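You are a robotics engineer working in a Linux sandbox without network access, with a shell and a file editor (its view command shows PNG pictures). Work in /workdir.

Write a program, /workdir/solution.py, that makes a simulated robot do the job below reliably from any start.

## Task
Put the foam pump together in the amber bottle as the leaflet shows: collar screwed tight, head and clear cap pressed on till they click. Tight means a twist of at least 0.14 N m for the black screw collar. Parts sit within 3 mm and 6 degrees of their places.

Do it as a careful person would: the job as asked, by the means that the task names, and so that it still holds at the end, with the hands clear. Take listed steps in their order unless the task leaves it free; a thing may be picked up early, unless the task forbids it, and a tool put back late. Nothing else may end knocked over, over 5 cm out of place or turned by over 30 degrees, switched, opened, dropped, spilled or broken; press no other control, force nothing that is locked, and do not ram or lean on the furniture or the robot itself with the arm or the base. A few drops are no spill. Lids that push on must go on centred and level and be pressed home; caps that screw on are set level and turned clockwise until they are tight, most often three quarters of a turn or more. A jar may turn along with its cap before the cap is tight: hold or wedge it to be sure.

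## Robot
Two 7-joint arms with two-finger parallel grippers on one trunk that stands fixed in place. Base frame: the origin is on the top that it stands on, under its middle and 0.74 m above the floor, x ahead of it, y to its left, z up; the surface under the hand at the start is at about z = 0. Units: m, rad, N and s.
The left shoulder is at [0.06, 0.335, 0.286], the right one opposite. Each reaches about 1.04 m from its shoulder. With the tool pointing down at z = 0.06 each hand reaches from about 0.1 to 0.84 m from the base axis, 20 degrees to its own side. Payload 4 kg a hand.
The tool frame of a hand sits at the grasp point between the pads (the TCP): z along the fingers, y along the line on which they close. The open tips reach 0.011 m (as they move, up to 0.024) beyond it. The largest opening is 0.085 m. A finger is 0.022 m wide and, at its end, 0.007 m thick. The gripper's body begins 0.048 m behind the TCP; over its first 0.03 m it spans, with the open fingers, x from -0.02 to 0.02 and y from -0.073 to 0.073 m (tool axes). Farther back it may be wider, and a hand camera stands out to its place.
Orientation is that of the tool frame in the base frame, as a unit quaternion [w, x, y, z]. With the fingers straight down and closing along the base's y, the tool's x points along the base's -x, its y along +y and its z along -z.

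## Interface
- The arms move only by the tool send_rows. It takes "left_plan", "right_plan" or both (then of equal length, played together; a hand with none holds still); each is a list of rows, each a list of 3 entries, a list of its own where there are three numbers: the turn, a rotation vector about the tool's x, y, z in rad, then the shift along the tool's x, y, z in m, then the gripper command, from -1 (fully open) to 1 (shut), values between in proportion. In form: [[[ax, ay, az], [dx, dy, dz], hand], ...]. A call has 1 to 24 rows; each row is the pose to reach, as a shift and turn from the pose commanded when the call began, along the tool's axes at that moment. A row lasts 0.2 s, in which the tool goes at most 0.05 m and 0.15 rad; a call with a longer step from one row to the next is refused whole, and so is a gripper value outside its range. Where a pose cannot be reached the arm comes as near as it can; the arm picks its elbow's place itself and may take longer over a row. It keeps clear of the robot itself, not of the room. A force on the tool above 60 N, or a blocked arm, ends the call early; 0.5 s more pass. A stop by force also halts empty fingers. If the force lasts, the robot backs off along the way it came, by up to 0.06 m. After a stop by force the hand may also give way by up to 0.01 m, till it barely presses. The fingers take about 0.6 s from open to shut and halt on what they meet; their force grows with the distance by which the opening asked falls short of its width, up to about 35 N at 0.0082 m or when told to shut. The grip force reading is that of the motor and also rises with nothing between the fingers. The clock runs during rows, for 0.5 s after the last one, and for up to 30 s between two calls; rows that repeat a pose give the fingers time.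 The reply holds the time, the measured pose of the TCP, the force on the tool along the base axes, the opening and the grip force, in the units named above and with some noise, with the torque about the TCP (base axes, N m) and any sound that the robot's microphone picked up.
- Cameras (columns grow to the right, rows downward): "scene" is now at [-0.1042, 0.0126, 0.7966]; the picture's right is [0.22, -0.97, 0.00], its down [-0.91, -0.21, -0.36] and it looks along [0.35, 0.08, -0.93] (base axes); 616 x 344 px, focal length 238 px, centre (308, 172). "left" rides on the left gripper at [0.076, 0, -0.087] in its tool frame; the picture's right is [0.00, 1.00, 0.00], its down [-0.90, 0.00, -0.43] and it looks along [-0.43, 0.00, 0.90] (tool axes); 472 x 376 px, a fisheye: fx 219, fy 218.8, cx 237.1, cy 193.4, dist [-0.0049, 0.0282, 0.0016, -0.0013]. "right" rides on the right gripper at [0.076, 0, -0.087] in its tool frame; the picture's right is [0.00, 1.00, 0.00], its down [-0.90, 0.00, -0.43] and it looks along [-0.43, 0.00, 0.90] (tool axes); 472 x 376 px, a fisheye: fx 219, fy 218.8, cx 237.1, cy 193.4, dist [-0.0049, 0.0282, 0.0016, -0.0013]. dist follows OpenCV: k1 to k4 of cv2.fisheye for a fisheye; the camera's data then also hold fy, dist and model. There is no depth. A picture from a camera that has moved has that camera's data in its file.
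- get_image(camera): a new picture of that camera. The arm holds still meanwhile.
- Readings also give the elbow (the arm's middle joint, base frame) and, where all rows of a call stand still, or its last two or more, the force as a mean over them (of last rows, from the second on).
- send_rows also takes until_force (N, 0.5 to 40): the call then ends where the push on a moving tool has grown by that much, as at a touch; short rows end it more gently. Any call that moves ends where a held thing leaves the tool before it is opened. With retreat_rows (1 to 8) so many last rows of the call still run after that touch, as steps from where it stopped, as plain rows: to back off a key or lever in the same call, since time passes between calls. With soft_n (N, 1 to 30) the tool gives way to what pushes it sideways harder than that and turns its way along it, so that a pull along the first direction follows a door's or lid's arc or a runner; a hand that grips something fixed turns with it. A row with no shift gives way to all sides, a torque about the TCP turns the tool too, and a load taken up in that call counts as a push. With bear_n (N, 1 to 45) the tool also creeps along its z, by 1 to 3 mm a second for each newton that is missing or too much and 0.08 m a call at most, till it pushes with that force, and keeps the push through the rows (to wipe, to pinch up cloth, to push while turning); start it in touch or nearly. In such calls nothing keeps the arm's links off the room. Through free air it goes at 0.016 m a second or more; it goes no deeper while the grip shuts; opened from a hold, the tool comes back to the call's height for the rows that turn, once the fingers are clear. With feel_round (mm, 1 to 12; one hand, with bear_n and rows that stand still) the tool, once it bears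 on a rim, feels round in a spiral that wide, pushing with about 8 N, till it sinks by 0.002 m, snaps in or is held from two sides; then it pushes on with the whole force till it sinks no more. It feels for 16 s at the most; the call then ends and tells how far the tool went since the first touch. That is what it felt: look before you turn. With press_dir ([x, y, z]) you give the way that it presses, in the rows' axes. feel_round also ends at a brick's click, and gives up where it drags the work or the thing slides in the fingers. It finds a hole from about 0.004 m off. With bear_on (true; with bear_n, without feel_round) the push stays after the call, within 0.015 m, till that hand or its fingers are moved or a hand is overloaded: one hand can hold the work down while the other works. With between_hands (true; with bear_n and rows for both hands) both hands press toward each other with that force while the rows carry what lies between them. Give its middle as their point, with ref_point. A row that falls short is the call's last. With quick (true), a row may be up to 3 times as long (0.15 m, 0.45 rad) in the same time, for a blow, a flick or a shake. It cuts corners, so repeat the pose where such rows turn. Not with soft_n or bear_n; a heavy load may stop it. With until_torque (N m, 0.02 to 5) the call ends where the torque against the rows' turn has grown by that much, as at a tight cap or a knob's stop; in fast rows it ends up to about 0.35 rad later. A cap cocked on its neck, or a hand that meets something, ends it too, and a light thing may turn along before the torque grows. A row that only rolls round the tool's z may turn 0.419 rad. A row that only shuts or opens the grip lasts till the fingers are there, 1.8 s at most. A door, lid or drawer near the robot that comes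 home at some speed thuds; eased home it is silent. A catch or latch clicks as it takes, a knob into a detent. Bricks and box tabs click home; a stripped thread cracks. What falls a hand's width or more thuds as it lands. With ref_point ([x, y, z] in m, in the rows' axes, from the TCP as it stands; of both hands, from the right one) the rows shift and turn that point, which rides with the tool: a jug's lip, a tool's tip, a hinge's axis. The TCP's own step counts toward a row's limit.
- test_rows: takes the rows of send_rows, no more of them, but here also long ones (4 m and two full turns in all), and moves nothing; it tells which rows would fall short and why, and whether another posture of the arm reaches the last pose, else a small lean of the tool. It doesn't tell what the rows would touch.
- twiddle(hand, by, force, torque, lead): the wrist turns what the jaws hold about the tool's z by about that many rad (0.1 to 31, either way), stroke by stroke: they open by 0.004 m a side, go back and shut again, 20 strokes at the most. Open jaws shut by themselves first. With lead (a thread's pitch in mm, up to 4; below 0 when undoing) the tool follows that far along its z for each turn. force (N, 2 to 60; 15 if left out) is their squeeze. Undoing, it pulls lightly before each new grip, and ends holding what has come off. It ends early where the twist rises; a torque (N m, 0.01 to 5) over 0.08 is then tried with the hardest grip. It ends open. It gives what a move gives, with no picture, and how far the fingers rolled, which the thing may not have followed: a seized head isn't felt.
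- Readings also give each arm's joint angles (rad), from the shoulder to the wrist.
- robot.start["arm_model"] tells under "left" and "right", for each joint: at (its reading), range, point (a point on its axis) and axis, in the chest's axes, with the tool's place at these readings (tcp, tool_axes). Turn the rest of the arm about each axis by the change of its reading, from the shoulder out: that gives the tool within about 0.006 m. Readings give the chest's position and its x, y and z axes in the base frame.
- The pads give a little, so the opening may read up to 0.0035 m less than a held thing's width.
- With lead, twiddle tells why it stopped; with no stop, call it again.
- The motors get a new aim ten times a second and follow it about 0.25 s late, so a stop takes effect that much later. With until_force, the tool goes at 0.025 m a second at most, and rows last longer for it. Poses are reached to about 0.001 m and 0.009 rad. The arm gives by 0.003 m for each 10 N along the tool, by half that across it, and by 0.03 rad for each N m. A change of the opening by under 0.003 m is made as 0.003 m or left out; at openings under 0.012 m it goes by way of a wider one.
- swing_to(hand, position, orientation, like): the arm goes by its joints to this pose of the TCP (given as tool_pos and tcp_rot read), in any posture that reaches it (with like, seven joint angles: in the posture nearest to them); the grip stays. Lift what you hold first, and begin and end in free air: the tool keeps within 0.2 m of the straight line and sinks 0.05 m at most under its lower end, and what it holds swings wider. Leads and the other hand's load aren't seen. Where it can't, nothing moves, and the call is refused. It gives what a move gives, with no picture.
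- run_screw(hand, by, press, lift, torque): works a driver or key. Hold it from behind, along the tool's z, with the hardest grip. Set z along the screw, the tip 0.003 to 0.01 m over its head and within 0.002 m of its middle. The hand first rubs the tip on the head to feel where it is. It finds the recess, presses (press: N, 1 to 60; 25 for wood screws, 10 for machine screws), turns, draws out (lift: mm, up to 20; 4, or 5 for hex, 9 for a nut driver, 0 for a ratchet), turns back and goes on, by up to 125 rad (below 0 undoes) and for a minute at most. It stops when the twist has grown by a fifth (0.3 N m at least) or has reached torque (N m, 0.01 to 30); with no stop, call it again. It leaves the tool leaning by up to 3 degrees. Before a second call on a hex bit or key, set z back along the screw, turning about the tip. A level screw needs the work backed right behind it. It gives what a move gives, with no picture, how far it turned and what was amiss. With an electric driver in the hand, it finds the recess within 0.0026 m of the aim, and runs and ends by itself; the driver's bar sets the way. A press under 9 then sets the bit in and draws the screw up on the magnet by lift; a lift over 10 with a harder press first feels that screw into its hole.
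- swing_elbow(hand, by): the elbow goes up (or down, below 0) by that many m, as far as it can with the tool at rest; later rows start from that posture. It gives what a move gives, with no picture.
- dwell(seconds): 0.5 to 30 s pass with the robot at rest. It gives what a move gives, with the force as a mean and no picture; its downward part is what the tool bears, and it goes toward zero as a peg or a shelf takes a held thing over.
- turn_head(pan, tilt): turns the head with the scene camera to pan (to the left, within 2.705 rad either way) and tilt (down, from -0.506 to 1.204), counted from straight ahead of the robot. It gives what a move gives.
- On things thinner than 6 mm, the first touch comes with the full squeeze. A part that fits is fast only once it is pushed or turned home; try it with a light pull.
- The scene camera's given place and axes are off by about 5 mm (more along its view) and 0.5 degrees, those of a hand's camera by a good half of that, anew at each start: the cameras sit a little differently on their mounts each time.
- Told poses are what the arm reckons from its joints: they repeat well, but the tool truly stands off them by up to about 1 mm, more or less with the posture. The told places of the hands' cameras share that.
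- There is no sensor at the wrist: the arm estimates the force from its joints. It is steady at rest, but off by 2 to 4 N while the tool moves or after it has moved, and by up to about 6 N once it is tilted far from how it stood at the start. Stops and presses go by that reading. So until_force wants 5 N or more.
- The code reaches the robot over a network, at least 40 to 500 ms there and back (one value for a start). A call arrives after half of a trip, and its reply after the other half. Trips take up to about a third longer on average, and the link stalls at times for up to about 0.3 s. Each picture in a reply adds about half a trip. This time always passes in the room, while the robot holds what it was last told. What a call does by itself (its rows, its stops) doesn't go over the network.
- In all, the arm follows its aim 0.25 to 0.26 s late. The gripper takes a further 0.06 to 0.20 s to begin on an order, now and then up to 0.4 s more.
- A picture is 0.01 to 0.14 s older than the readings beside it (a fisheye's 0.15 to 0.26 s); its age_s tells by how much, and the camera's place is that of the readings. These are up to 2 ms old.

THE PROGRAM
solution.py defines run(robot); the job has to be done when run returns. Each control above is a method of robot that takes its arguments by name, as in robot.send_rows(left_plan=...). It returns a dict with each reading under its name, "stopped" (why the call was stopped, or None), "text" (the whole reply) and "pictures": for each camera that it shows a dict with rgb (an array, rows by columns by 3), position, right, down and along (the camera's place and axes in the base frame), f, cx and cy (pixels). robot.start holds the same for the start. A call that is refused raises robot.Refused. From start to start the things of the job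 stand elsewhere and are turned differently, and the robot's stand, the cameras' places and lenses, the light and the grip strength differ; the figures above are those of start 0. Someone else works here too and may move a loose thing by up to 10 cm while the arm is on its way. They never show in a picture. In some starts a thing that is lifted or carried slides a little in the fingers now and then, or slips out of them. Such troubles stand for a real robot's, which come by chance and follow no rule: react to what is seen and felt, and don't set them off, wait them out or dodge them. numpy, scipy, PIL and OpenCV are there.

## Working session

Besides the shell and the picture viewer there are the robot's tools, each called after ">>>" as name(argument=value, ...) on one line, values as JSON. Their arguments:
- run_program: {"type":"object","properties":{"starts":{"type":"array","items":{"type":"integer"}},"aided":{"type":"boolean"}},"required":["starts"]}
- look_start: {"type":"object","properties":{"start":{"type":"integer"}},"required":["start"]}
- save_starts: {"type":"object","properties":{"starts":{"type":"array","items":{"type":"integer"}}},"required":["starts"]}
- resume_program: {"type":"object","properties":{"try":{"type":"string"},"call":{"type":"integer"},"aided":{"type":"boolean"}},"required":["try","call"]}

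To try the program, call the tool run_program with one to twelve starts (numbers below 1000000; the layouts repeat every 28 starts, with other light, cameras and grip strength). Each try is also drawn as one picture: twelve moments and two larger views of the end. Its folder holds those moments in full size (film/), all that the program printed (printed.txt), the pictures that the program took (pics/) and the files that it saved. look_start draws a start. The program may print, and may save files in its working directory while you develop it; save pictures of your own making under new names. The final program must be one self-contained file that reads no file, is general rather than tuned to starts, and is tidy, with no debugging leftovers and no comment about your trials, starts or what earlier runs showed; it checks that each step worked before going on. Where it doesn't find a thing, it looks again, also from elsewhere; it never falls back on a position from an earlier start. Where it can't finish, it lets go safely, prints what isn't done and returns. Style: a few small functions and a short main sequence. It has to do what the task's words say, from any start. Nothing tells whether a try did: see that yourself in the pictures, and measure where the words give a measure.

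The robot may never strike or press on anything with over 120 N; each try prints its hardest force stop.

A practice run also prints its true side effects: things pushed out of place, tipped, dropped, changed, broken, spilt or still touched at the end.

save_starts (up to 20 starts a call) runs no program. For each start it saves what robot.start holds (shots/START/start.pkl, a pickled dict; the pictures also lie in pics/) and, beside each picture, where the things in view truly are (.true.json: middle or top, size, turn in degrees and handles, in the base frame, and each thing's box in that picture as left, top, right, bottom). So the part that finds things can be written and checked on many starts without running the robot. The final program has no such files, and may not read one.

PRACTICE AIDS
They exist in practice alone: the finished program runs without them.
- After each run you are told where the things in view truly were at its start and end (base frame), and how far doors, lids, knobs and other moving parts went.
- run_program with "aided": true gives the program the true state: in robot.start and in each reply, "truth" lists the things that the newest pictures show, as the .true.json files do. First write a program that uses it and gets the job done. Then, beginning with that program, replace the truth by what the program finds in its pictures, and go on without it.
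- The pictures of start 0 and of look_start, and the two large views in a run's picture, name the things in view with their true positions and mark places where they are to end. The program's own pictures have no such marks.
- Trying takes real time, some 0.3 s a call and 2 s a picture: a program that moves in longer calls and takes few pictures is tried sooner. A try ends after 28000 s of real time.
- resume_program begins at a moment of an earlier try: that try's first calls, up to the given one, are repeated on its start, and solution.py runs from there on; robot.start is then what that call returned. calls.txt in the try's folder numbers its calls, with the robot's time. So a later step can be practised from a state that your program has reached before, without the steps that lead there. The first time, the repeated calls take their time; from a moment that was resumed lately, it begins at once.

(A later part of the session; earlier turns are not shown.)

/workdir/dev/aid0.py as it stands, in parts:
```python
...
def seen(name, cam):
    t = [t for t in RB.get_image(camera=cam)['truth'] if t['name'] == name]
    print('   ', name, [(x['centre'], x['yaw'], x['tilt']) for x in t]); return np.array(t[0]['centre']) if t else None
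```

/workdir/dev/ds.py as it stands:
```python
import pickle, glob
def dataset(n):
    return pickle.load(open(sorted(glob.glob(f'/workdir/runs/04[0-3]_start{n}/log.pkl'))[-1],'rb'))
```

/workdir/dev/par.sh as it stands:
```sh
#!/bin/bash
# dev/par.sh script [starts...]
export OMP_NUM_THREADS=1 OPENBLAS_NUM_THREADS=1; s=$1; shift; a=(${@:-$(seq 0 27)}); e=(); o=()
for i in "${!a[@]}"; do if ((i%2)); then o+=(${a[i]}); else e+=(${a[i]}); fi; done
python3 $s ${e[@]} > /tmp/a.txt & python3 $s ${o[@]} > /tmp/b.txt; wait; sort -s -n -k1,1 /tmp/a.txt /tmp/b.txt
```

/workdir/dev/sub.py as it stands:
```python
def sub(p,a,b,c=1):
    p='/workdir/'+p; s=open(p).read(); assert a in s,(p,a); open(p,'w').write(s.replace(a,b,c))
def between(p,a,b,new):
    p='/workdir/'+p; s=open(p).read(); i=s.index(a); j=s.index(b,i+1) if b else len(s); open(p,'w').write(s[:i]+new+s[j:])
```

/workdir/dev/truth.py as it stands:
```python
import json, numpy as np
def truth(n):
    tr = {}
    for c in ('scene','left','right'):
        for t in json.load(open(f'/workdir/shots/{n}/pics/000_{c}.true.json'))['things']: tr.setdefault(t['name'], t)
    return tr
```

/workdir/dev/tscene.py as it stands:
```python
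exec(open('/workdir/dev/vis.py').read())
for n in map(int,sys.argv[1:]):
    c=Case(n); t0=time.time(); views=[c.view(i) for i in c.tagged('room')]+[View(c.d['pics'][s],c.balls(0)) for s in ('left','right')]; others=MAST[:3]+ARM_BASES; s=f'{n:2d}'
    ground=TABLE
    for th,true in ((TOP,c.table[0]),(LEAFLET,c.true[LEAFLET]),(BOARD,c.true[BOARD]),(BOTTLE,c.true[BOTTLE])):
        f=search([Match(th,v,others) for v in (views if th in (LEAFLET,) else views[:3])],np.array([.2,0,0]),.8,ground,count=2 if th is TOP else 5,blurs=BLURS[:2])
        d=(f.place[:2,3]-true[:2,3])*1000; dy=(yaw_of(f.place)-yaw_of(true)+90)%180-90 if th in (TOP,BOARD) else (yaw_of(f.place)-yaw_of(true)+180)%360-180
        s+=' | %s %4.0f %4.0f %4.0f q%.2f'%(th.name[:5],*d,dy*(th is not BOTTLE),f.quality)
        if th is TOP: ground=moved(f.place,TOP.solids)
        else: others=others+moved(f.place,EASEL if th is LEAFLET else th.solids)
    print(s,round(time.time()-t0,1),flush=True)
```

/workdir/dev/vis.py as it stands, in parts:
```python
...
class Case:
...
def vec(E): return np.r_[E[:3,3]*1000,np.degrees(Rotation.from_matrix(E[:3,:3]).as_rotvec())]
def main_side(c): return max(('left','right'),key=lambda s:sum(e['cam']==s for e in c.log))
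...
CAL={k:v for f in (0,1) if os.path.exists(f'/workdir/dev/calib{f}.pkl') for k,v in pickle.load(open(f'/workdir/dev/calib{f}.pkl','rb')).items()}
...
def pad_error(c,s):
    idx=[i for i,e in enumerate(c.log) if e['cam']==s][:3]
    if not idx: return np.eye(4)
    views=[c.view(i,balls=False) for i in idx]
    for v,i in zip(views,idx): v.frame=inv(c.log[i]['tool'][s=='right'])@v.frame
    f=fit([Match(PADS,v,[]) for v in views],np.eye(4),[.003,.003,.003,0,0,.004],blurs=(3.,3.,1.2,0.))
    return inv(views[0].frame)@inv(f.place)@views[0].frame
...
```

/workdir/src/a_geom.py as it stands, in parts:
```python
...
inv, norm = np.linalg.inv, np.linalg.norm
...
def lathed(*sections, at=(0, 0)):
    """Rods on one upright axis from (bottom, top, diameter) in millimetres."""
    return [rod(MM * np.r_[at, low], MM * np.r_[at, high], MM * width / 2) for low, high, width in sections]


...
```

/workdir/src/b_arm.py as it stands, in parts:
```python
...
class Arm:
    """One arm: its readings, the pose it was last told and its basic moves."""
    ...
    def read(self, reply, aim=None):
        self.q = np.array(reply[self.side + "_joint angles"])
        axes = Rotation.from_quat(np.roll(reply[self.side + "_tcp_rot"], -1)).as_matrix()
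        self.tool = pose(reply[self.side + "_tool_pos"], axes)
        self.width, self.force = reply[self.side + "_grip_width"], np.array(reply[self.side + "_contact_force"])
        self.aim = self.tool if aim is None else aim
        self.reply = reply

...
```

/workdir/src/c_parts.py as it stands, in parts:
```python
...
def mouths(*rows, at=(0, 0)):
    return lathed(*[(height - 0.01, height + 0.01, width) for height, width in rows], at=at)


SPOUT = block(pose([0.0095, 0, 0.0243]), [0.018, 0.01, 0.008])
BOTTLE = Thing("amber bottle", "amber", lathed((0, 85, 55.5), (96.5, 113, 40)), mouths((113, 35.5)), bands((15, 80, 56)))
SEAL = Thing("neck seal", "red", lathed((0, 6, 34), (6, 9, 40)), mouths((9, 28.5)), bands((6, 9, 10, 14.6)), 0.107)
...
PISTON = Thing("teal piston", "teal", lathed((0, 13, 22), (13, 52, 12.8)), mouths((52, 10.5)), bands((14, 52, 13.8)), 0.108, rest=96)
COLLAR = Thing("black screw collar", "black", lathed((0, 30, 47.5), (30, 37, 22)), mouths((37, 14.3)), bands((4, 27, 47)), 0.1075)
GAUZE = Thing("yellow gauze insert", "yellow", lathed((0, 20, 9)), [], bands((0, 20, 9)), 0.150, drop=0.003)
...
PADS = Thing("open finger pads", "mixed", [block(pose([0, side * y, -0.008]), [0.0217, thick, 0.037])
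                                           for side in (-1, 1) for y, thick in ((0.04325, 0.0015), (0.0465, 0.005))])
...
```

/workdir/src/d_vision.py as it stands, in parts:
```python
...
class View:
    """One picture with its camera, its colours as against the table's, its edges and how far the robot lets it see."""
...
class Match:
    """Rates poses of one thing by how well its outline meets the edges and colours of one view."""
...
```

View /tmp/m.png

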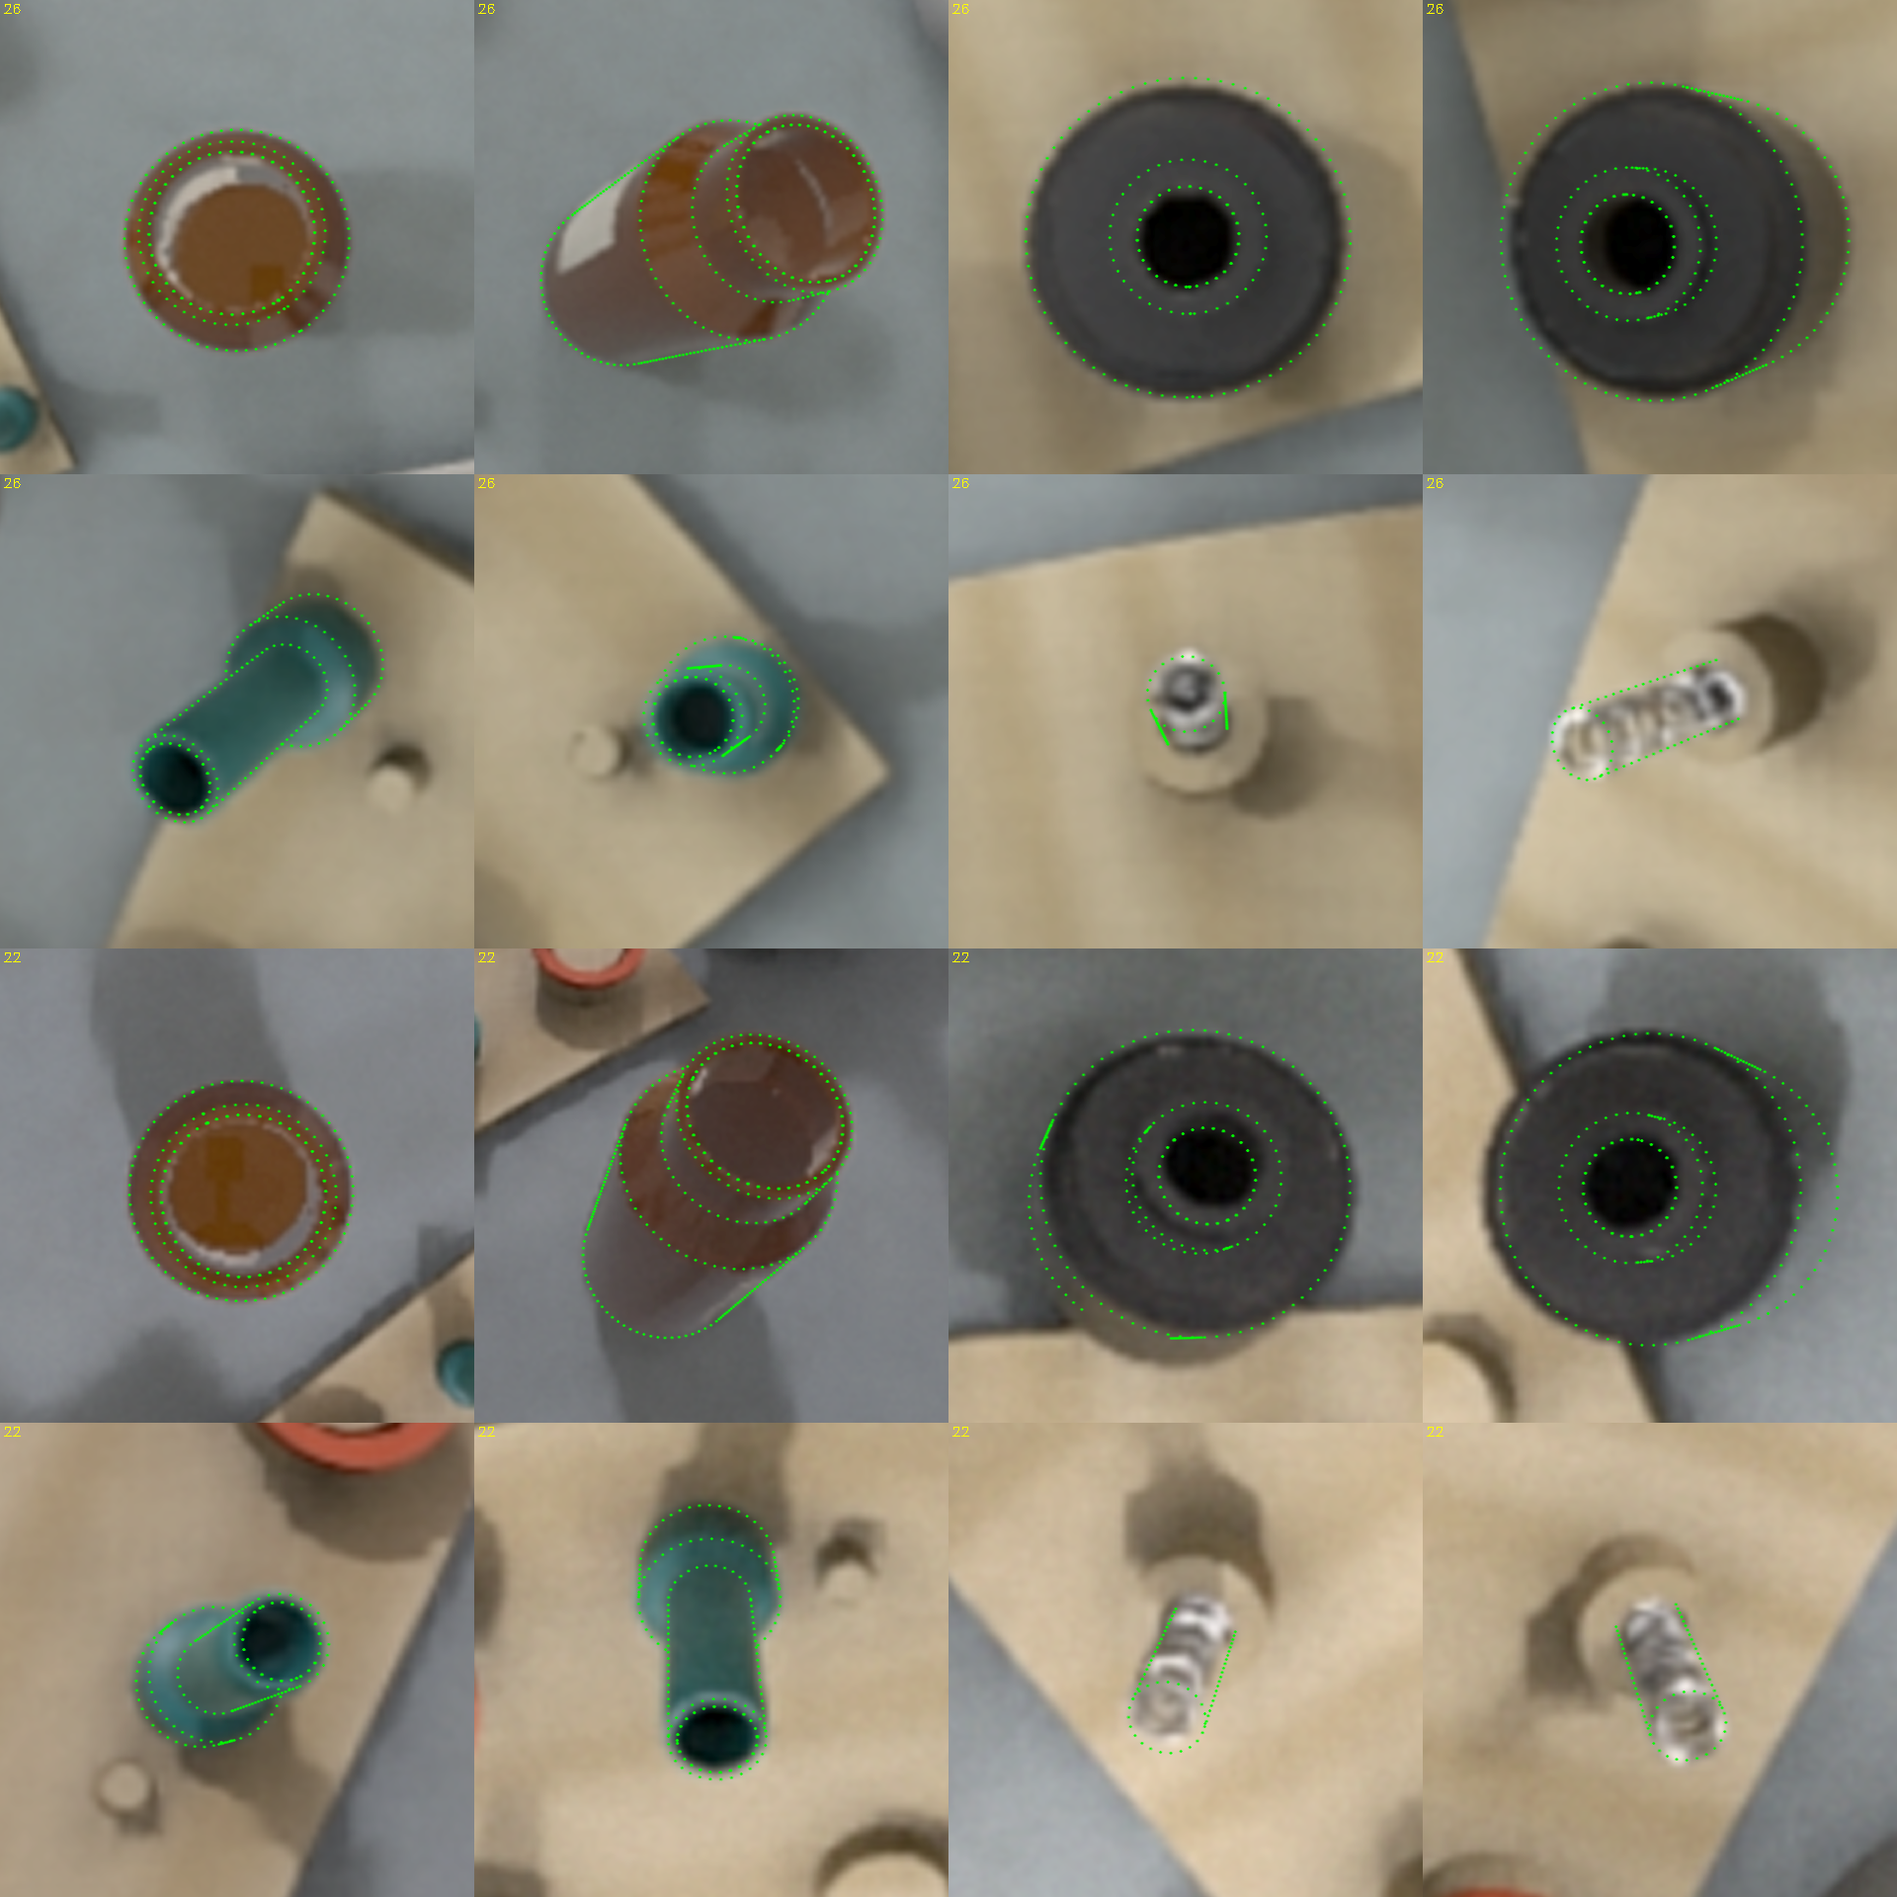

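```bash
cd /workdir; cat > dev/t2.py <<'E'
import sys; sys.path.insert(0,'dev')
from sub import *
sub('src/c_parts.py','lathed((0, 85, 55.5), (96.5, 113, 40)), mouths((113, 35.5))','lathed((0, 85, 55.5), (96.5, 113, 40)), []')
sub('src/c_parts.py','lathed((0, 30, 47.5), (30, 37, 22))','lathed((0, 27.5, 47.3), (27.5, 32, 43), (32, 37, 22))')
E
python3 dev/t2.py
cat > dev/t.py <<'E'
import sys; sys.path.insert(0,'dev')
from ds import dataset
import numpy as np
for n in range(28):
    log=dataset(n)['log']; seen={}
    for i,e in enumerate(log):
        for t in e['truth']:
            if t['centre'][2]>.5: continue
            k=t['name']
            if k in seen and np.linalg.norm(np.subtract(seen[k][1]['centre'],t['centre']))>.0025: print(n,k,seen[k][0],i,e['tag'],seen[k][1]['centre'],t['centre'],t['tilt'])
            seen[k]=(i,t)
E
python3 dev/t.py | head -30; ls runs | tail -5; ls runs/043_start19; grep -il "moved\|slid\|slip" runs/*/*.txt | head
```

```text
5 neck seal 18 19 clear dust cap [0.194, -0.337, 0.026] [0.201, -0.341, 0.026] 0
5 pump barrel 18 19 clear dust cap [0.39, -0.444, 0.072] [0.404, -0.437, 0.073] 6
5 pump spring 18 19 clear dust cap [0.239, -0.39, 0.035] [0.25, -0.392, 0.035] 0
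5 yellow gauze insert 18 19 clear dust cap [0.285, -0.443, 0.031] [0.298, -0.442, 0.031] 0
5 black screw collar 18 19 clear dust cap [0.329, -0.305, 0.025] [0.335, -0.301, 0.025] 20
5 white pump head 18 19 clear dust cap [0.258, -0.422, 0.02] [0.27, -0.422, 0.02] 90
5 clear dust cap 18 19 clear dust cap [0.345, -0.391, 0.036] [0.355, -0.386, 0.036] 0
5 pump drying board 18 19 clear dust cap [0.292, -0.391, 0.047] [0.302, -0.389, 0.047] 0
19 neck seal 19 20 clear dust cap [0.112, 0.015, 0.026] [0.135, -0.029, 0.026] 0
19 pump barrel 19 20 clear dust cap [0.192, -0.195, 0.072] [0.276, -0.204, 0.072] 1
19 pump spring 19 20 clear dust cap [0.112, -0.055, 0.035] [0.143, -0.142, 0.014] 90
19 yellow gauze insert 19 20 clear dust cap [0.112, -0.125, 0.031] [0.266, -0.164, 0.014] 90
19 black screw collar 19 20 clear dust cap [0.192, -0.055, 0.028] [0.238, -0.068, 0.028] 0
19 clear dust cap 19 20 clear dust cap [0.192, -0.125, 0.036] [0.255, -0.135, 0.036] 0
19 pump drying board 19 20 clear dust cap [0.152, -0.09, 0.047] [0.205, -0.116, 0.047] 0
043_start24
043_start25
043_start26
043_start27
043_start5
calls.txt
film
film.png
log.pkl
pics
printed.txt
solution.py
runs/022_start24/printed.txt
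runs/028_start24/printed.txt
runs/029_start24/printed.txt
runs/030_start13/printed.txt
runs/030_start21/printed.txt
runs/042_start5/printed.txt
```

```bash
cd /workdir; cat dev/exp7.py dev/exp9.py dev/base0.py | head -130
```

```text
import pickle
VERBOSE = False
def tell(robot, tag, cam='scene', names=('white pump head', 'teal piston', 'clear dust cap')):
    print(tag, [(t['name'].split()[-1], t['centre'], t['yaw'], t['tilt']) for t in robot.get_image(camera=cam)['truth'] if t['name'] in names])
def st(a, tag): print(tag, np.round(a.tool[:3, 3], 4), a.force, a.width, a.reply['stopped']); said(a.reply)
def run(robot):
    truth = robot.get_image(camera='scene')['truth']
    robot.start.update({k: v for k, v in pickle.load(open('/workdir/shots/24/start.pkl', 'rb')).items() if k in ('arm_model', 'chest position')})
    truth = [t for t in truth if t['name'] in ('amber bottle', 'white pump head', 'clear dust cap', 'leaflet', 'pump drying board')]
    b = true_bench(robot, truth, {'white pump head': np.radians(129)})
    for p in (SEAL, SPRING, GAUZE): del b.places[p]
    b.places[BOTTLE] = pose([0.199, 0.167, 0])
    b.built = PARTS[:6]
    for a in b.arms: a.opening = a.width
    L=b.arms[0]; L.grip(OPEN); L.move(L.aim @ pose([0,0,-0.07]))
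    b.park(b.arms[1])
    c, arm, g, q = b.plan_direct(HEAD); print(arm.side, c, g)
    arm.grip(g.opening); b.send(arm, q); tell(robot, 'hover', arm.side)
    T = b.places[HEAD] @ g.tool
    print(arm.move(T, 0.01, 8)); st(arm, 'at'); tell(robot, 'at', arm.side)
    arm.grip(g.width - 0.003); st(arm, 'grip'); tell(robot, 'grip', arm.side)
    arm.move(lifted(T, 0.05)); st(arm, 'lift'); tell(robot, 'lift', arm.side)
    arm.load = moved(inv(g.tool), HEAD.solids); del b.places[HEAD]
    c, q, seat = b.plan_put(arm, HEAD, g)
    b.send(arm, q); tell(robot, 'over', arm.side)
    T = seat @ g.tool; foot = lambda: (arm.tool @ inv(g.tool))[2, 3]
    offs = np.vstack([[0, 0, 0], 0.0013 * heading(around(6)), 0.0026 * heading(around(12))])
    h = 0.025
    for off in offs:
        arm.move(pose(off) @ lifted(T, h))
        arm.move(pose(off) @ lifted(T, -0.012), 0.002, 6); print(np.round(off, 4), round(foot(), 4), arm.force); said(arm.reply)
        if foot() < 0.152: break
        h = foot() - 0.150 + 0.002; arm.move(pose(off) @ lifted(T, h))
    tell(robot, 'down', arm.side)
    arm.grip(g.opening); arm.move(lifted(arm.aim, 0.05)); tell(robot, 'released', arm.side); robot.dwell(seconds=3); tell(robot, 'released')

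import pickle
def tell(robot, tag, cam='scene', names=('white pump head', 'clear dust cap')):
    print(tag, [(t['name'].split()[-1], t['centre'], t['yaw'], t['tilt']) for t in robot.get_image(camera=cam)['truth'] if t['name'] in names])
def st(a, tag): print(tag, np.round(a.tool[:3, 3], 4), round(a.aim[2, 3], 4), a.force, a.width, (a.reply['stopped'] or '')[:50]); said(a.reply)
def setup(robot, n):
    truth = robot.get_image(camera='scene')['truth']
    robot.start.update({k: v for k, v in pickle.load(open('/workdir/shots/24/start.pkl', 'rb')).items() if k in ('arm_model', 'chest position')})
    truth = [t for t in pickle.load(open('/workdir/dev/t24.pkl', 'rb')) if t['name'] in ('amber bottle', 'clear dust cap', 'leaflet', 'pump drying board')]
    b = true_bench(robot, truth)
    for p in (SEAL, SPRING, GAUZE): del b.places[p]
    b.places[BOTTLE] = pose([0.199, 0.167, 0])
    b.built = PARTS[:n]
    for a in b.arms: a.opening = a.width
    b.parking[b.arms[1]] = b.arms[1].q
    return b
def press(robot, b, top):
    arm = b.arms[0]
    tools = [pose([0.199, 0.1675, 0]) @ turn(Z, y) @ pose([0, 0, top + tip_reach(0)]) @ TOOL_DOWN for y in around(12)]
    c, q, T = best_of(((lambda f: f and (*f, T))(b.reach(arm, lifted(T, np.array([0.02, -0.03])), b.solids(BOTTLE))) for T in tools), 12)
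    b.send(arm, q); arm.grip(0)
    arm.move(lifted(T, 0.002)); z = arm.aim
    for i in range(26):
        arm.move(lifted(arm.aim, -0.0015), 0.002); st(arm, f'{i}')
        if i % 4 == 0: tell(robot, '   ', arm.side)
        if arm.force[2] > 45 or arm.reply['stopped']: break
    arm.move(lifted(T, 0.04)); st(arm, 'up'); arm.grip(OPEN); tell(robot, 'end', arm.side)
def run(robot):
    b = setup(robot, 7)
    c, arm, g, q = b.plan_direct(CAP); print(arm.side, c, g.tool[:3, 2:].T)
    arm.grip(g.opening); b.send(arm, q); tell(robot, 'hover', arm.side)
    T = b.places[CAP] @ g.tool
    print(arm.move(T, 0.01, 8)); st(arm, 'at')
    arm.grip(g.width - 0.003); st(arm, 'grip'); print(arm.reply[arm.side + '_grasp_force']); tell(robot, 'grip', arm.side)
    arm.move(lifted(T, 0.05)); st(arm, 'lift'); tell(robot, 'lift', arm.side)
    arm.load = moved(inv(g.tool), CAP.solids); del b.places[CAP]
    c, q, seat = b.plan_put(arm, CAP, g)
    b.send(arm, q); tell(robot, 'over', arm.side)
    T = seat @ g.tool; foot = lambda: (arm.tool @ inv(g.tool))[2, 3]
    arm.move(lifted(T, 0.02))
    arm.move(lifted(T, -0.012), 0.002, 6); print(round(foot(), 4), arm.force); said(arm.reply)
    tell(robot, 'down', arm.side); top = foot() + 0.053
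    arm.grip(g.opening); arm.load = []; arm.move(lifted(arm.aim, 0.05)); tell(robot, 'released', arm.side)
    press(robot, b, top)
import numpy as np, cv2, json, pickle
from scipy.spatial.transform import Rotation as Rot

def quat_R(q):
    return Rot.from_quat([q[1], q[2], q[3], q[0]]).as_matrix()
def R_quat(R):
    x, y, z, w = Rot.from_matrix(R).as_quat()
    return [w, x, y, z]
def rotv(v): return Rot.from_rotvec(v).as_matrix()
def unit(v):
    v = np.asarray(v, float); return v / np.linalg.norm(v)
DOWN = np.diag([-1., 1, -1])
def down(yaw=0., pitch=0.):
    # yaw: direction in which camera looks; pitch: fingers lean forward
    return rotv([0, 0, yaw]) @ rotv([0, -pitch, 0]) @ DOWN

class Arm:
    def __init__(s, robot, side):
        s.r = robot; s.side = side; s.grip = -1.
        s.take(robot.start, True)
    def take(s, rep, reset=False):
        s.rep = rep
        s.p = np.array(rep[s.side + '_tool_pos']); s.R = quat_R(rep[s.side + '_tcp_rot'])
        s.F = np.array(rep[s.side + '_contact_force']); s.T = np.array(rep[s.side + '_wrist_torque'])
        s.w = rep[s.side + '_grip_width']; s.q = np.array(rep[s.side + '_joint angles'])
        if reset: s.cp, s.cR = s.p.copy(), s.R.copy()
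    def rows(s, poses, grip):
        return [[Rot.from_matrix(s.cR.T @ R).as_rotvec().tolist(), (s.cR.T @ (p - s.cp)).tolist(), float(grip)] for p, R in poses]
    def move(s, p=None, R=None, grip=None, step=0.045, astep=0.14, hold=0, verbose=True, **kw):
        p = s.cp if p is None else np.asarray(p, float); R = s.cR if R is None else R
        if grip is not None: s.grip = grip
        rv = Rot.from_matrix(s.cR.T @ R).as_rotvec()
        n = max(1, int(np.ceil(max(np.linalg.norm(p - s.cp) / step, np.linalg.norm(rv) / astep))))
        poses = [(s.cp + (p - s.cp) * k / n, s.cR @ rotv(rv * k / n)) for k in range(1, n + 1)] + [(p, R)] * hold
        for i in range(0, len(poses), 24):
            ch = poses[i:i + 24]
            rep = s.r.send_rows(**{s.side + '_plan': s.rows(ch, s.grip)}, **kw)
            s.cp, s.cR = ch[-1][0].copy(), ch[-1][1].copy()
            s.take(rep, rep['stopped'] is not None)
            if verbose: print(s.side, 'move', np.round(p, 4), '->', s.p, 'F', s.F, 'T', s.T, 'w', s.w, 'q', s.q, 't', rep['t'], rep['stopped'], list(rep.get('pictures', {}) or {}))
            if rep['stopped']: break
        return rep
    def pic(s):
        return s.r.get_image(camera=s.side)['pictures'][s.side]
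```

```bash
cd /workdir; cut -c1-170 runs/037*/printed.txt | head -30; echo; cut -c1-150 runs/038*/printed.txt | head -40
```

```text
left 3.8921299321284355 Grasp(tool=array([[-0.20336832,  0.91354546,  0.35224427, -0.00820946],
       [ 0.45677273,  0.40673664, -0.79115357,  0.01843874],
       [-0.8660254 ,  0.        , -0.5       ,  0.01903427],
       [ 0.        ,  0.        ,  0.        ,  1.        ]]), width=np.float64(0.024), opening=np.float64(0.041999999999999996), cost=np.float64(2.3884915361157364))
hover [('piston', [0.199, 0.168, 0.134], -44.0, 0), ('head', [0.032, -0.241, 0.011], -141.0, 90), ('cap', [0.192, -0.125, 0.036], -90.0, 0)]
True
at [ 0.0294 -0.2383  0.0311] [ 0.3 -1.9  1.5] 0.042 None
at [('piston', [0.199, 0.168, 0.134], -44.0, 0), ('head', [0.032, -0.241, 0.011], -141.0, 90), ('cap', [0.192, -0.125, 0.036], -90.0, 0)]
grip [ 0.0292 -0.2382  0.0313] [ 0.3 -1.9  1.4] 0.0244 None
grip [('piston', [0.199, 0.168, 0.134], -44.0, 0), ('head', [0.03, -0.242, 0.011], -144.0, 90), ('cap', [0.192, -0.125, 0.036], -90.0, 0)]
lift [ 0.03   -0.2378  0.0818] [ 2.  -1.8  1.2] 0.0244 None
lift [('piston', [0.199, 0.168, 0.134], -44.0, 0), ('head', [0.03, -0.242, 0.061], -144.0, 90), ('cap', [0.192, -0.125, 0.036], -90.0, 0)]
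over [('piston', [0.199, 0.168, 0.134], -44.0, 0), ('head', [0.196, 0.168, 0.206], -135.0, 3), ('cap', [0.192, -0.125, 0.036], -90.0, 0)]
[0. 0. 0.] 0.1586 [ 1.6 -1.5  2.4]
[0.0013 0.     0.    ] 0.1549 [ 2.4 -2.2  1. ]
[0.0007 0.0011 0.    ] 0.1542 [ 0.6 -1.3  1.2]
[-0.0006  0.0011  0.    ] 0.1534 [ 1.6 -1.1 -2.2]
[-0.0013  0.      0.    ] 0.1525 [ 0.2 -2.9  0.2]
[-0.0007 -0.0011  0.    ] 0.1517 [-0.6 -2.  -2. ]
down [('piston', [0.198, 0.167, 0.134], -44.0, 3), ('head', [0.196, 0.168, 0.168], -134.0, 3), ('cap', [0.192, -0.125, 0.036], -90.0, 0)]
released [('piston', [0.199, 0.167, 0.134], -44.0, 0), ('head', [0.198, 0.169, 0.168], -134.0, 3), ('cap', [0.192, -0.125, 0.036], -90.0, 0)]
released [('piston', [0.199, 0.167, 0.134], -44.0, 0), ('head', [0.198, 0.169, 0.168], -134.0, 3), ('cap', [0.192, -0.125, 0.036], -90.0, 0)]

0 [0.1991 0.1671 0.2083] 0.2088 [ 0.4 -0.4  2.1] 0.0 
    [('piston', [0.199, 0.167, 0.134], -44.0, 0), ('head', [0.197, 0.169, 0.167], -134.0, 2), ('cap', [0.192, -0.125, 0.036], -90.0, 0)]
1 [0.199  0.1672 0.2073] 0.2073 [0.  0.7 2.8] 0.0 
2 [0.1989 0.1672 0.2063] 0.2058 [0.5 0.4 3.1] 0.0 
3 [0.1989 0.1671 0.2058] 0.2043 [-0.7  0.7  6.1] 0.0 
    [('piston', [0.199, 0.167, 0.133], -44.0, 0), ('head', [0.197, 0.169, 0.166], -134.0, 2), ('cap', [0.192, -0.125, 0.036], -90.0, 0)]
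4 [0.1994 0.1678 0.205 ] 0.2028 [-0.8  0.   8.8] 0.0 
5 [0.1997 0.1673 0.2045] 0.2013 [-1.2 -0.3 11.4] 0.0 
6 [0.1994 0.1666 0.2043] 0.2043 [-1.1  0.2 13.8] 0.0 
    [('piston', [0.199, 0.167, 0.133], -44.0, 3), ('head', [0.198, 0.168, 0.165], -134.0, 1), ('cap', [0.192, -0.125, 0.036], -90.0, 0)]
7 [0.1995 0.1667 0.2039] 0.2028 [ 0.  -0.9 15.9] 0.0 
8 [0.1997 0.1668 0.2036] 0.2013 [-0.9 -0.3 18.7] 0.0 
9 [0.1997 0.1663 0.2029] 0.1998 [-1.5  1.1 21.5] 0.0 
    [('piston', [0.199, 0.167, 0.133], -44.0, 4), ('head', [0.198, 0.168, 0.164], -134.0, 1), ('cap', [0.192, -0.125, 0.036], -90.0, 0)]
10 [0.1996 0.1666 0.2011] 0.1983 [-0.9 -0.7 20. ] 0.0 
11 [0.1996 0.167  0.1991] 0.1968 [-0.1 -0.2 20.4] 0.0 
   TEXT: heard: snap {'heard': 'snap'}
12 [0.1995 0.1666 0.199 ] 0.1953 [-0.7  0.3 23.4] 0.0 
    [('piston', [0.199, 0.167, 0.133], -44.0, 3), ('head', [0.198, 0.168, 0.16], -134.0, 1), ('cap', [0.192, -0.125, 0.036], -90.0, 0)]
13 [0.1999 0.1668 0.1989] 0.1989 [-1.2  1.2 28.7] 0.0 
14 [0.2001 0.1668 0.1988] 0.1974 [-1.6  1.3 31.1] 0.0 
15 [0.2006 0.1667 0.1988] 0.1959 [-1.8  2.  34.2] 0.0 
    [('piston', [0.2, 0.167, 0.133], -44.0, 4), ('head', [0.199, 0.169, 0.16], -134.0, 2), ('cap', [0.192, -0.125, 0.036], -90.0, 0)]
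16 [0.2006 0.1665 0.1987] 0.1987 [-2.6  2.9 39. ] 0.0 
17 [0.2006 0.1666 0.1986] 0.1972 [-2.1  3.  41.5] 0.0 
18 [0.2007 0.1665 0.1984] 0.1957 [-2.7  3.7 46.7] 0.0 
    [('piston', [0.2, 0.167, 0.132], -44.0, 4), ('head', [0.199, 0.168, 0.16], -134.0, 2), ('cap', [0.192, -0.125, 0.036], -90.0, 0)]
up [0.1978 0.1689 0.2349] 0.2349 [ 1.7 -0.3  0.6] 0.0 
end [('piston', [0.199, 0.167, 0.134], -44.0, 0), ('head', [0.196, 0.17, 0.161], -134.0, 2), ('cap', [0.192, -0.125, 0.036], -90.0, 0)]
```

```bash
cd /workdir; grep -h -i -A3 "twiddle\|rolled" runs/*/printed.txt | cut -c1-400 | head -20; grep -n "twiddle" dev/exp*.py | head; cut -c1-200 runs/039*/printed.txt | head -30
```

```text
   TEXT: t: 151.8 | fingers rolled: 7.994 | strokes: 3 {'stopped': None, 't': 151.8, 'fingers rolled': 7.994, 'strokes': 3}
twiddled [('amber bottle', [0.202, 0.164, 0.057], 34.0, 0), ('neck seal', [0.202, 0.164, 0.112], 48.0, 0), ('pump barrel', [0.202, 0.164, 0.069], 47.0, 0), ('teal piston', [0.202, 0.164, 0.134], 112.0, 0), ('black screw collar', [0.202, 0.164, 0.124], 171.0, 0)]
[0.201  0.1649 0.1336] [ 1.33   0.651  0.061  1.518 -0.044  0.974 -1.496] 0.0704
dev/exp4.py:26:    rep = robot.twiddle(hand='right', by=8, force=15, torque=0.2, lead=3); A.take(rep, True); said(rep); tell('twiddled')
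left 0.9769397722892552 [[ 0.          0.         -1.        ]
 [ 0.          0.          0.03341428]]
hover [('cap', [0.192, -0.125, 0.036], -90.0, 0)]
True
at [ 0.1919 -0.1251  0.0426] 0.0429 [ 0.5 -2.2  1.4] 0.0652 
grip [ 0.1919 -0.1248  0.0428] 0.0429 [ 0.8 -2.2  2. ] 0.046 
10.9
grip [('cap', [0.193, -0.125, 0.036], -90.0, 0)]
lift [ 0.1922 -0.1249  0.0933] 0.0929 [ 1.4 -1.1  0.9] 0.046 
lift [('cap', [0.193, -0.125, 0.086], -90.0, 0)]
over [('head', [0.196, 0.17, 0.161], -134.0, 2), ('cap', [0.199, 0.167, 0.222], -90.0, 0)]
0.1304 [ 0.5 -1.8  1.9]
down [('head', [0.196, 0.17, 0.161], -134.0, 2), ('cap', [0.199, 0.167, 0.157], -90.0, 0)]
released [('head', [0.196, 0.17, 0.161], -134.0, 2), ('cap', [0.199, 0.167, 0.157], -90.0, 0)]
0 [0.1991 0.1679 0.2082] 0.2082 [ 0.2 -0.2  0.8] 0.0 
    [('head', [0.196, 0.17, 0.161], -134.0, 2), ('cap', [0.199, 0.167, 0.157], -90.0, 0)]
1 [0.1993 0.1677 0.2074] 0.2067 [ 0.2 -0.6  2.4] 0.0 
2 [0.1995 0.1675 0.2072] 0.2052 [ 0.2 -0.7  5.2] 0.0 
3 [0.1998 0.1674 0.2071] 0.2037 [-0.1 -1.   7.5] 0.0 
4 [0.1994 0.1672 0.2062] 0.2062 [ 1.3  0.5 11.5] 0.0 
   TEXT: heard: snap {'heard': 'snap'}
    [('head', [0.197, 0.169, 0.161], -134.0, 1), ('cap', [0.199, 0.167, 0.156], -90.0, 0)]
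5 [0.1998 0.1671 0.2062] 0.2047 [ 0.5  0.6 13.5] 0.0 
6 [0.1997 0.167  0.2061] 0.2032 [ 0.7  1.6 18.6] 0.0 
7 [0.1998 0.1669 0.2061] 0.2061 [ 0.6  1.9 21.3] 0.0 
8 [0.2001 0.1665 0.206 ] 0.2046 [-0.1  2.5 26.7] 0.0 
    [('head', [0.197, 0.168, 0.161], -134.0, 1), ('cap', [0.2, 0.166, 0.156], -90.0, 1)]
9 [0.2004 0.1669 0.206 ] 0.2031 [-1.3  2.5 29.8] 0.0 
10 [0.2006 0.1668 0.2059] 0.2059 [-1.5  3.5 35. ] 0.0 
11 [0.2002 0.1663 0.2059] 0.2044 [-1.2  4.9 37.7] 0.0 
```

```bash
cd /workdir; cat > dev/t.py <<'E'
exec(open('/workdir/dev/vis.py').read())
print(list(CAL.items())[0][0], type(list(CAL.items())[0][1]))
D=[]
for n in range(28):
    c=Case(n); s=main_side(c); E3=pad_error(c,s)
    arm=Arm(c.bench.robot,s); v=View(c.d['pics'][s],np.zeros((0,4))); v.frame=inv(arm.tool)@v.frame
    f=fit([Match(PADS,v,[])],np.eye(4),[.003,.003,.003,0,0,.004],blurs=(3.,3.,1.2,0.))
    E1=inv(v.frame)@inv(f.place)@v.frame
    cal=CAL.get(n) if n in CAL else CAL.get((n,s)); Eb=[x for x in cal if getattr(x,'shape',0)==(4,4)][-1] if isinstance(cal,(tuple,list)) else cal
    D.append(np.r_[vec(E1)-vec(Eb),vec(E3)-vec(Eb),f.quality])
D=np.array(D); print(D.mean(0)); print(D.std(0)); print(np.abs(D).max(0)); print(D[:,-1])
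E
python3 dev/t.py
```

```text
(0, 'left') <class 'tuple'>
[-0.192  0.054  1.1    0.003  0.051  0.053 -0.467  0.211  1.039  0.003  0.083 -0.014  0.288]
[0.904 0.686 0.339 0.212 0.19  0.152 0.683 0.731 0.423 0.212 0.184 0.169 0.017]
[2.267 1.792 1.718 0.485 0.486 0.406 2.375 2.332 1.905 0.484 0.479 0.412 0.314]
[0.24  0.294 0.297 0.28  0.279 0.314 0.301 0.276 0.311 0.267 0.308 0.297 0.303 0.301 0.289 0.286 0.281 0.275 0.289 0.302 0.26  0.295 0.298 0.265 0.307 0.274 0.297 0.27 ]
```

```bash
cd /workdir; df -h . | tail -1; ls runs/043_start19/pics | head -5; head -5 runs/043_start19/calls.txt | cut -c1-200; dev/par.sh dev/tscene.py 0 1 4 5 9 12 15 19 24 27
```

```text
/dev/vda        252G  2.5G   79G   4% /
000_left.json
000_left.png
000_right.json
000_right.png
000_scene.json
1 1.4 s turn_head
2 1.6 s get_image
3 4.0 s turn_head
4 4.2 s get_image
5 6.1 s turn_head
 0 | table    2    5    0 q0.84 | leafl    1    1    0 q0.78 | pump     8   -2   -0 q0.33 | amber    2   -1    0 q0.33 16.5
 1 | table   -6   10    0 q0.85 | leafl    1   -1   -0 q0.84 | pump    -2    3   -0 q0.36 | amber   -4    2    0 q0.36 16.7
 4 | table   -7   14   -0 q1.12 | leafl   -1    1    0 q1.00 | pump    -2   -4    0 q0.31 | amber   -5   -2    0 q0.35 14.4
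 5 | table  -11   14   -0 q0.97 | leafl   -3   -4   -2 q0.85 | pump    -6   -5   -0 q0.33 | amber   -5   -6    0 q0.26 15.4
 9 | table   -6   28   -0 q0.92 | leafl    3    7   -0 q0.71 | pump    -1   10    0 q0.24 | amber   -7    9    0 q0.20 14.2
12 | table   -4    6   -1 q0.99 | leafl    1   -7   -0 q0.81 | pump     2   -8    0 q0.35 | amber    1   -7    0 q0.32 13.2
15 | table   -9   22    0 q1.04 | leafl    1    4   -0 q0.83 | pump     0    4   -0 q0.35 | amber   -4    3    0 q0.26 13.8
19 | table   -5    4   -0 q0.80 | leafl   -3   -1    1 q0.90 | pump    -4   -1   -0 q0.38 | amber   -7   -3    0 q0.34 14.9
24 | table   10    1   -1 q0.75 | leafl    2    2   -0 q0.59 | pump    10    1   -1 q0.28 | amber   10   -2    0 q0.20 15.1
27 | table    6   26    1 q0.58 | leafl   -4   -2   -0 q0.64 | pump    13   12   -0 q0.15 | amber    6    8    0 q0.12 15.3
```

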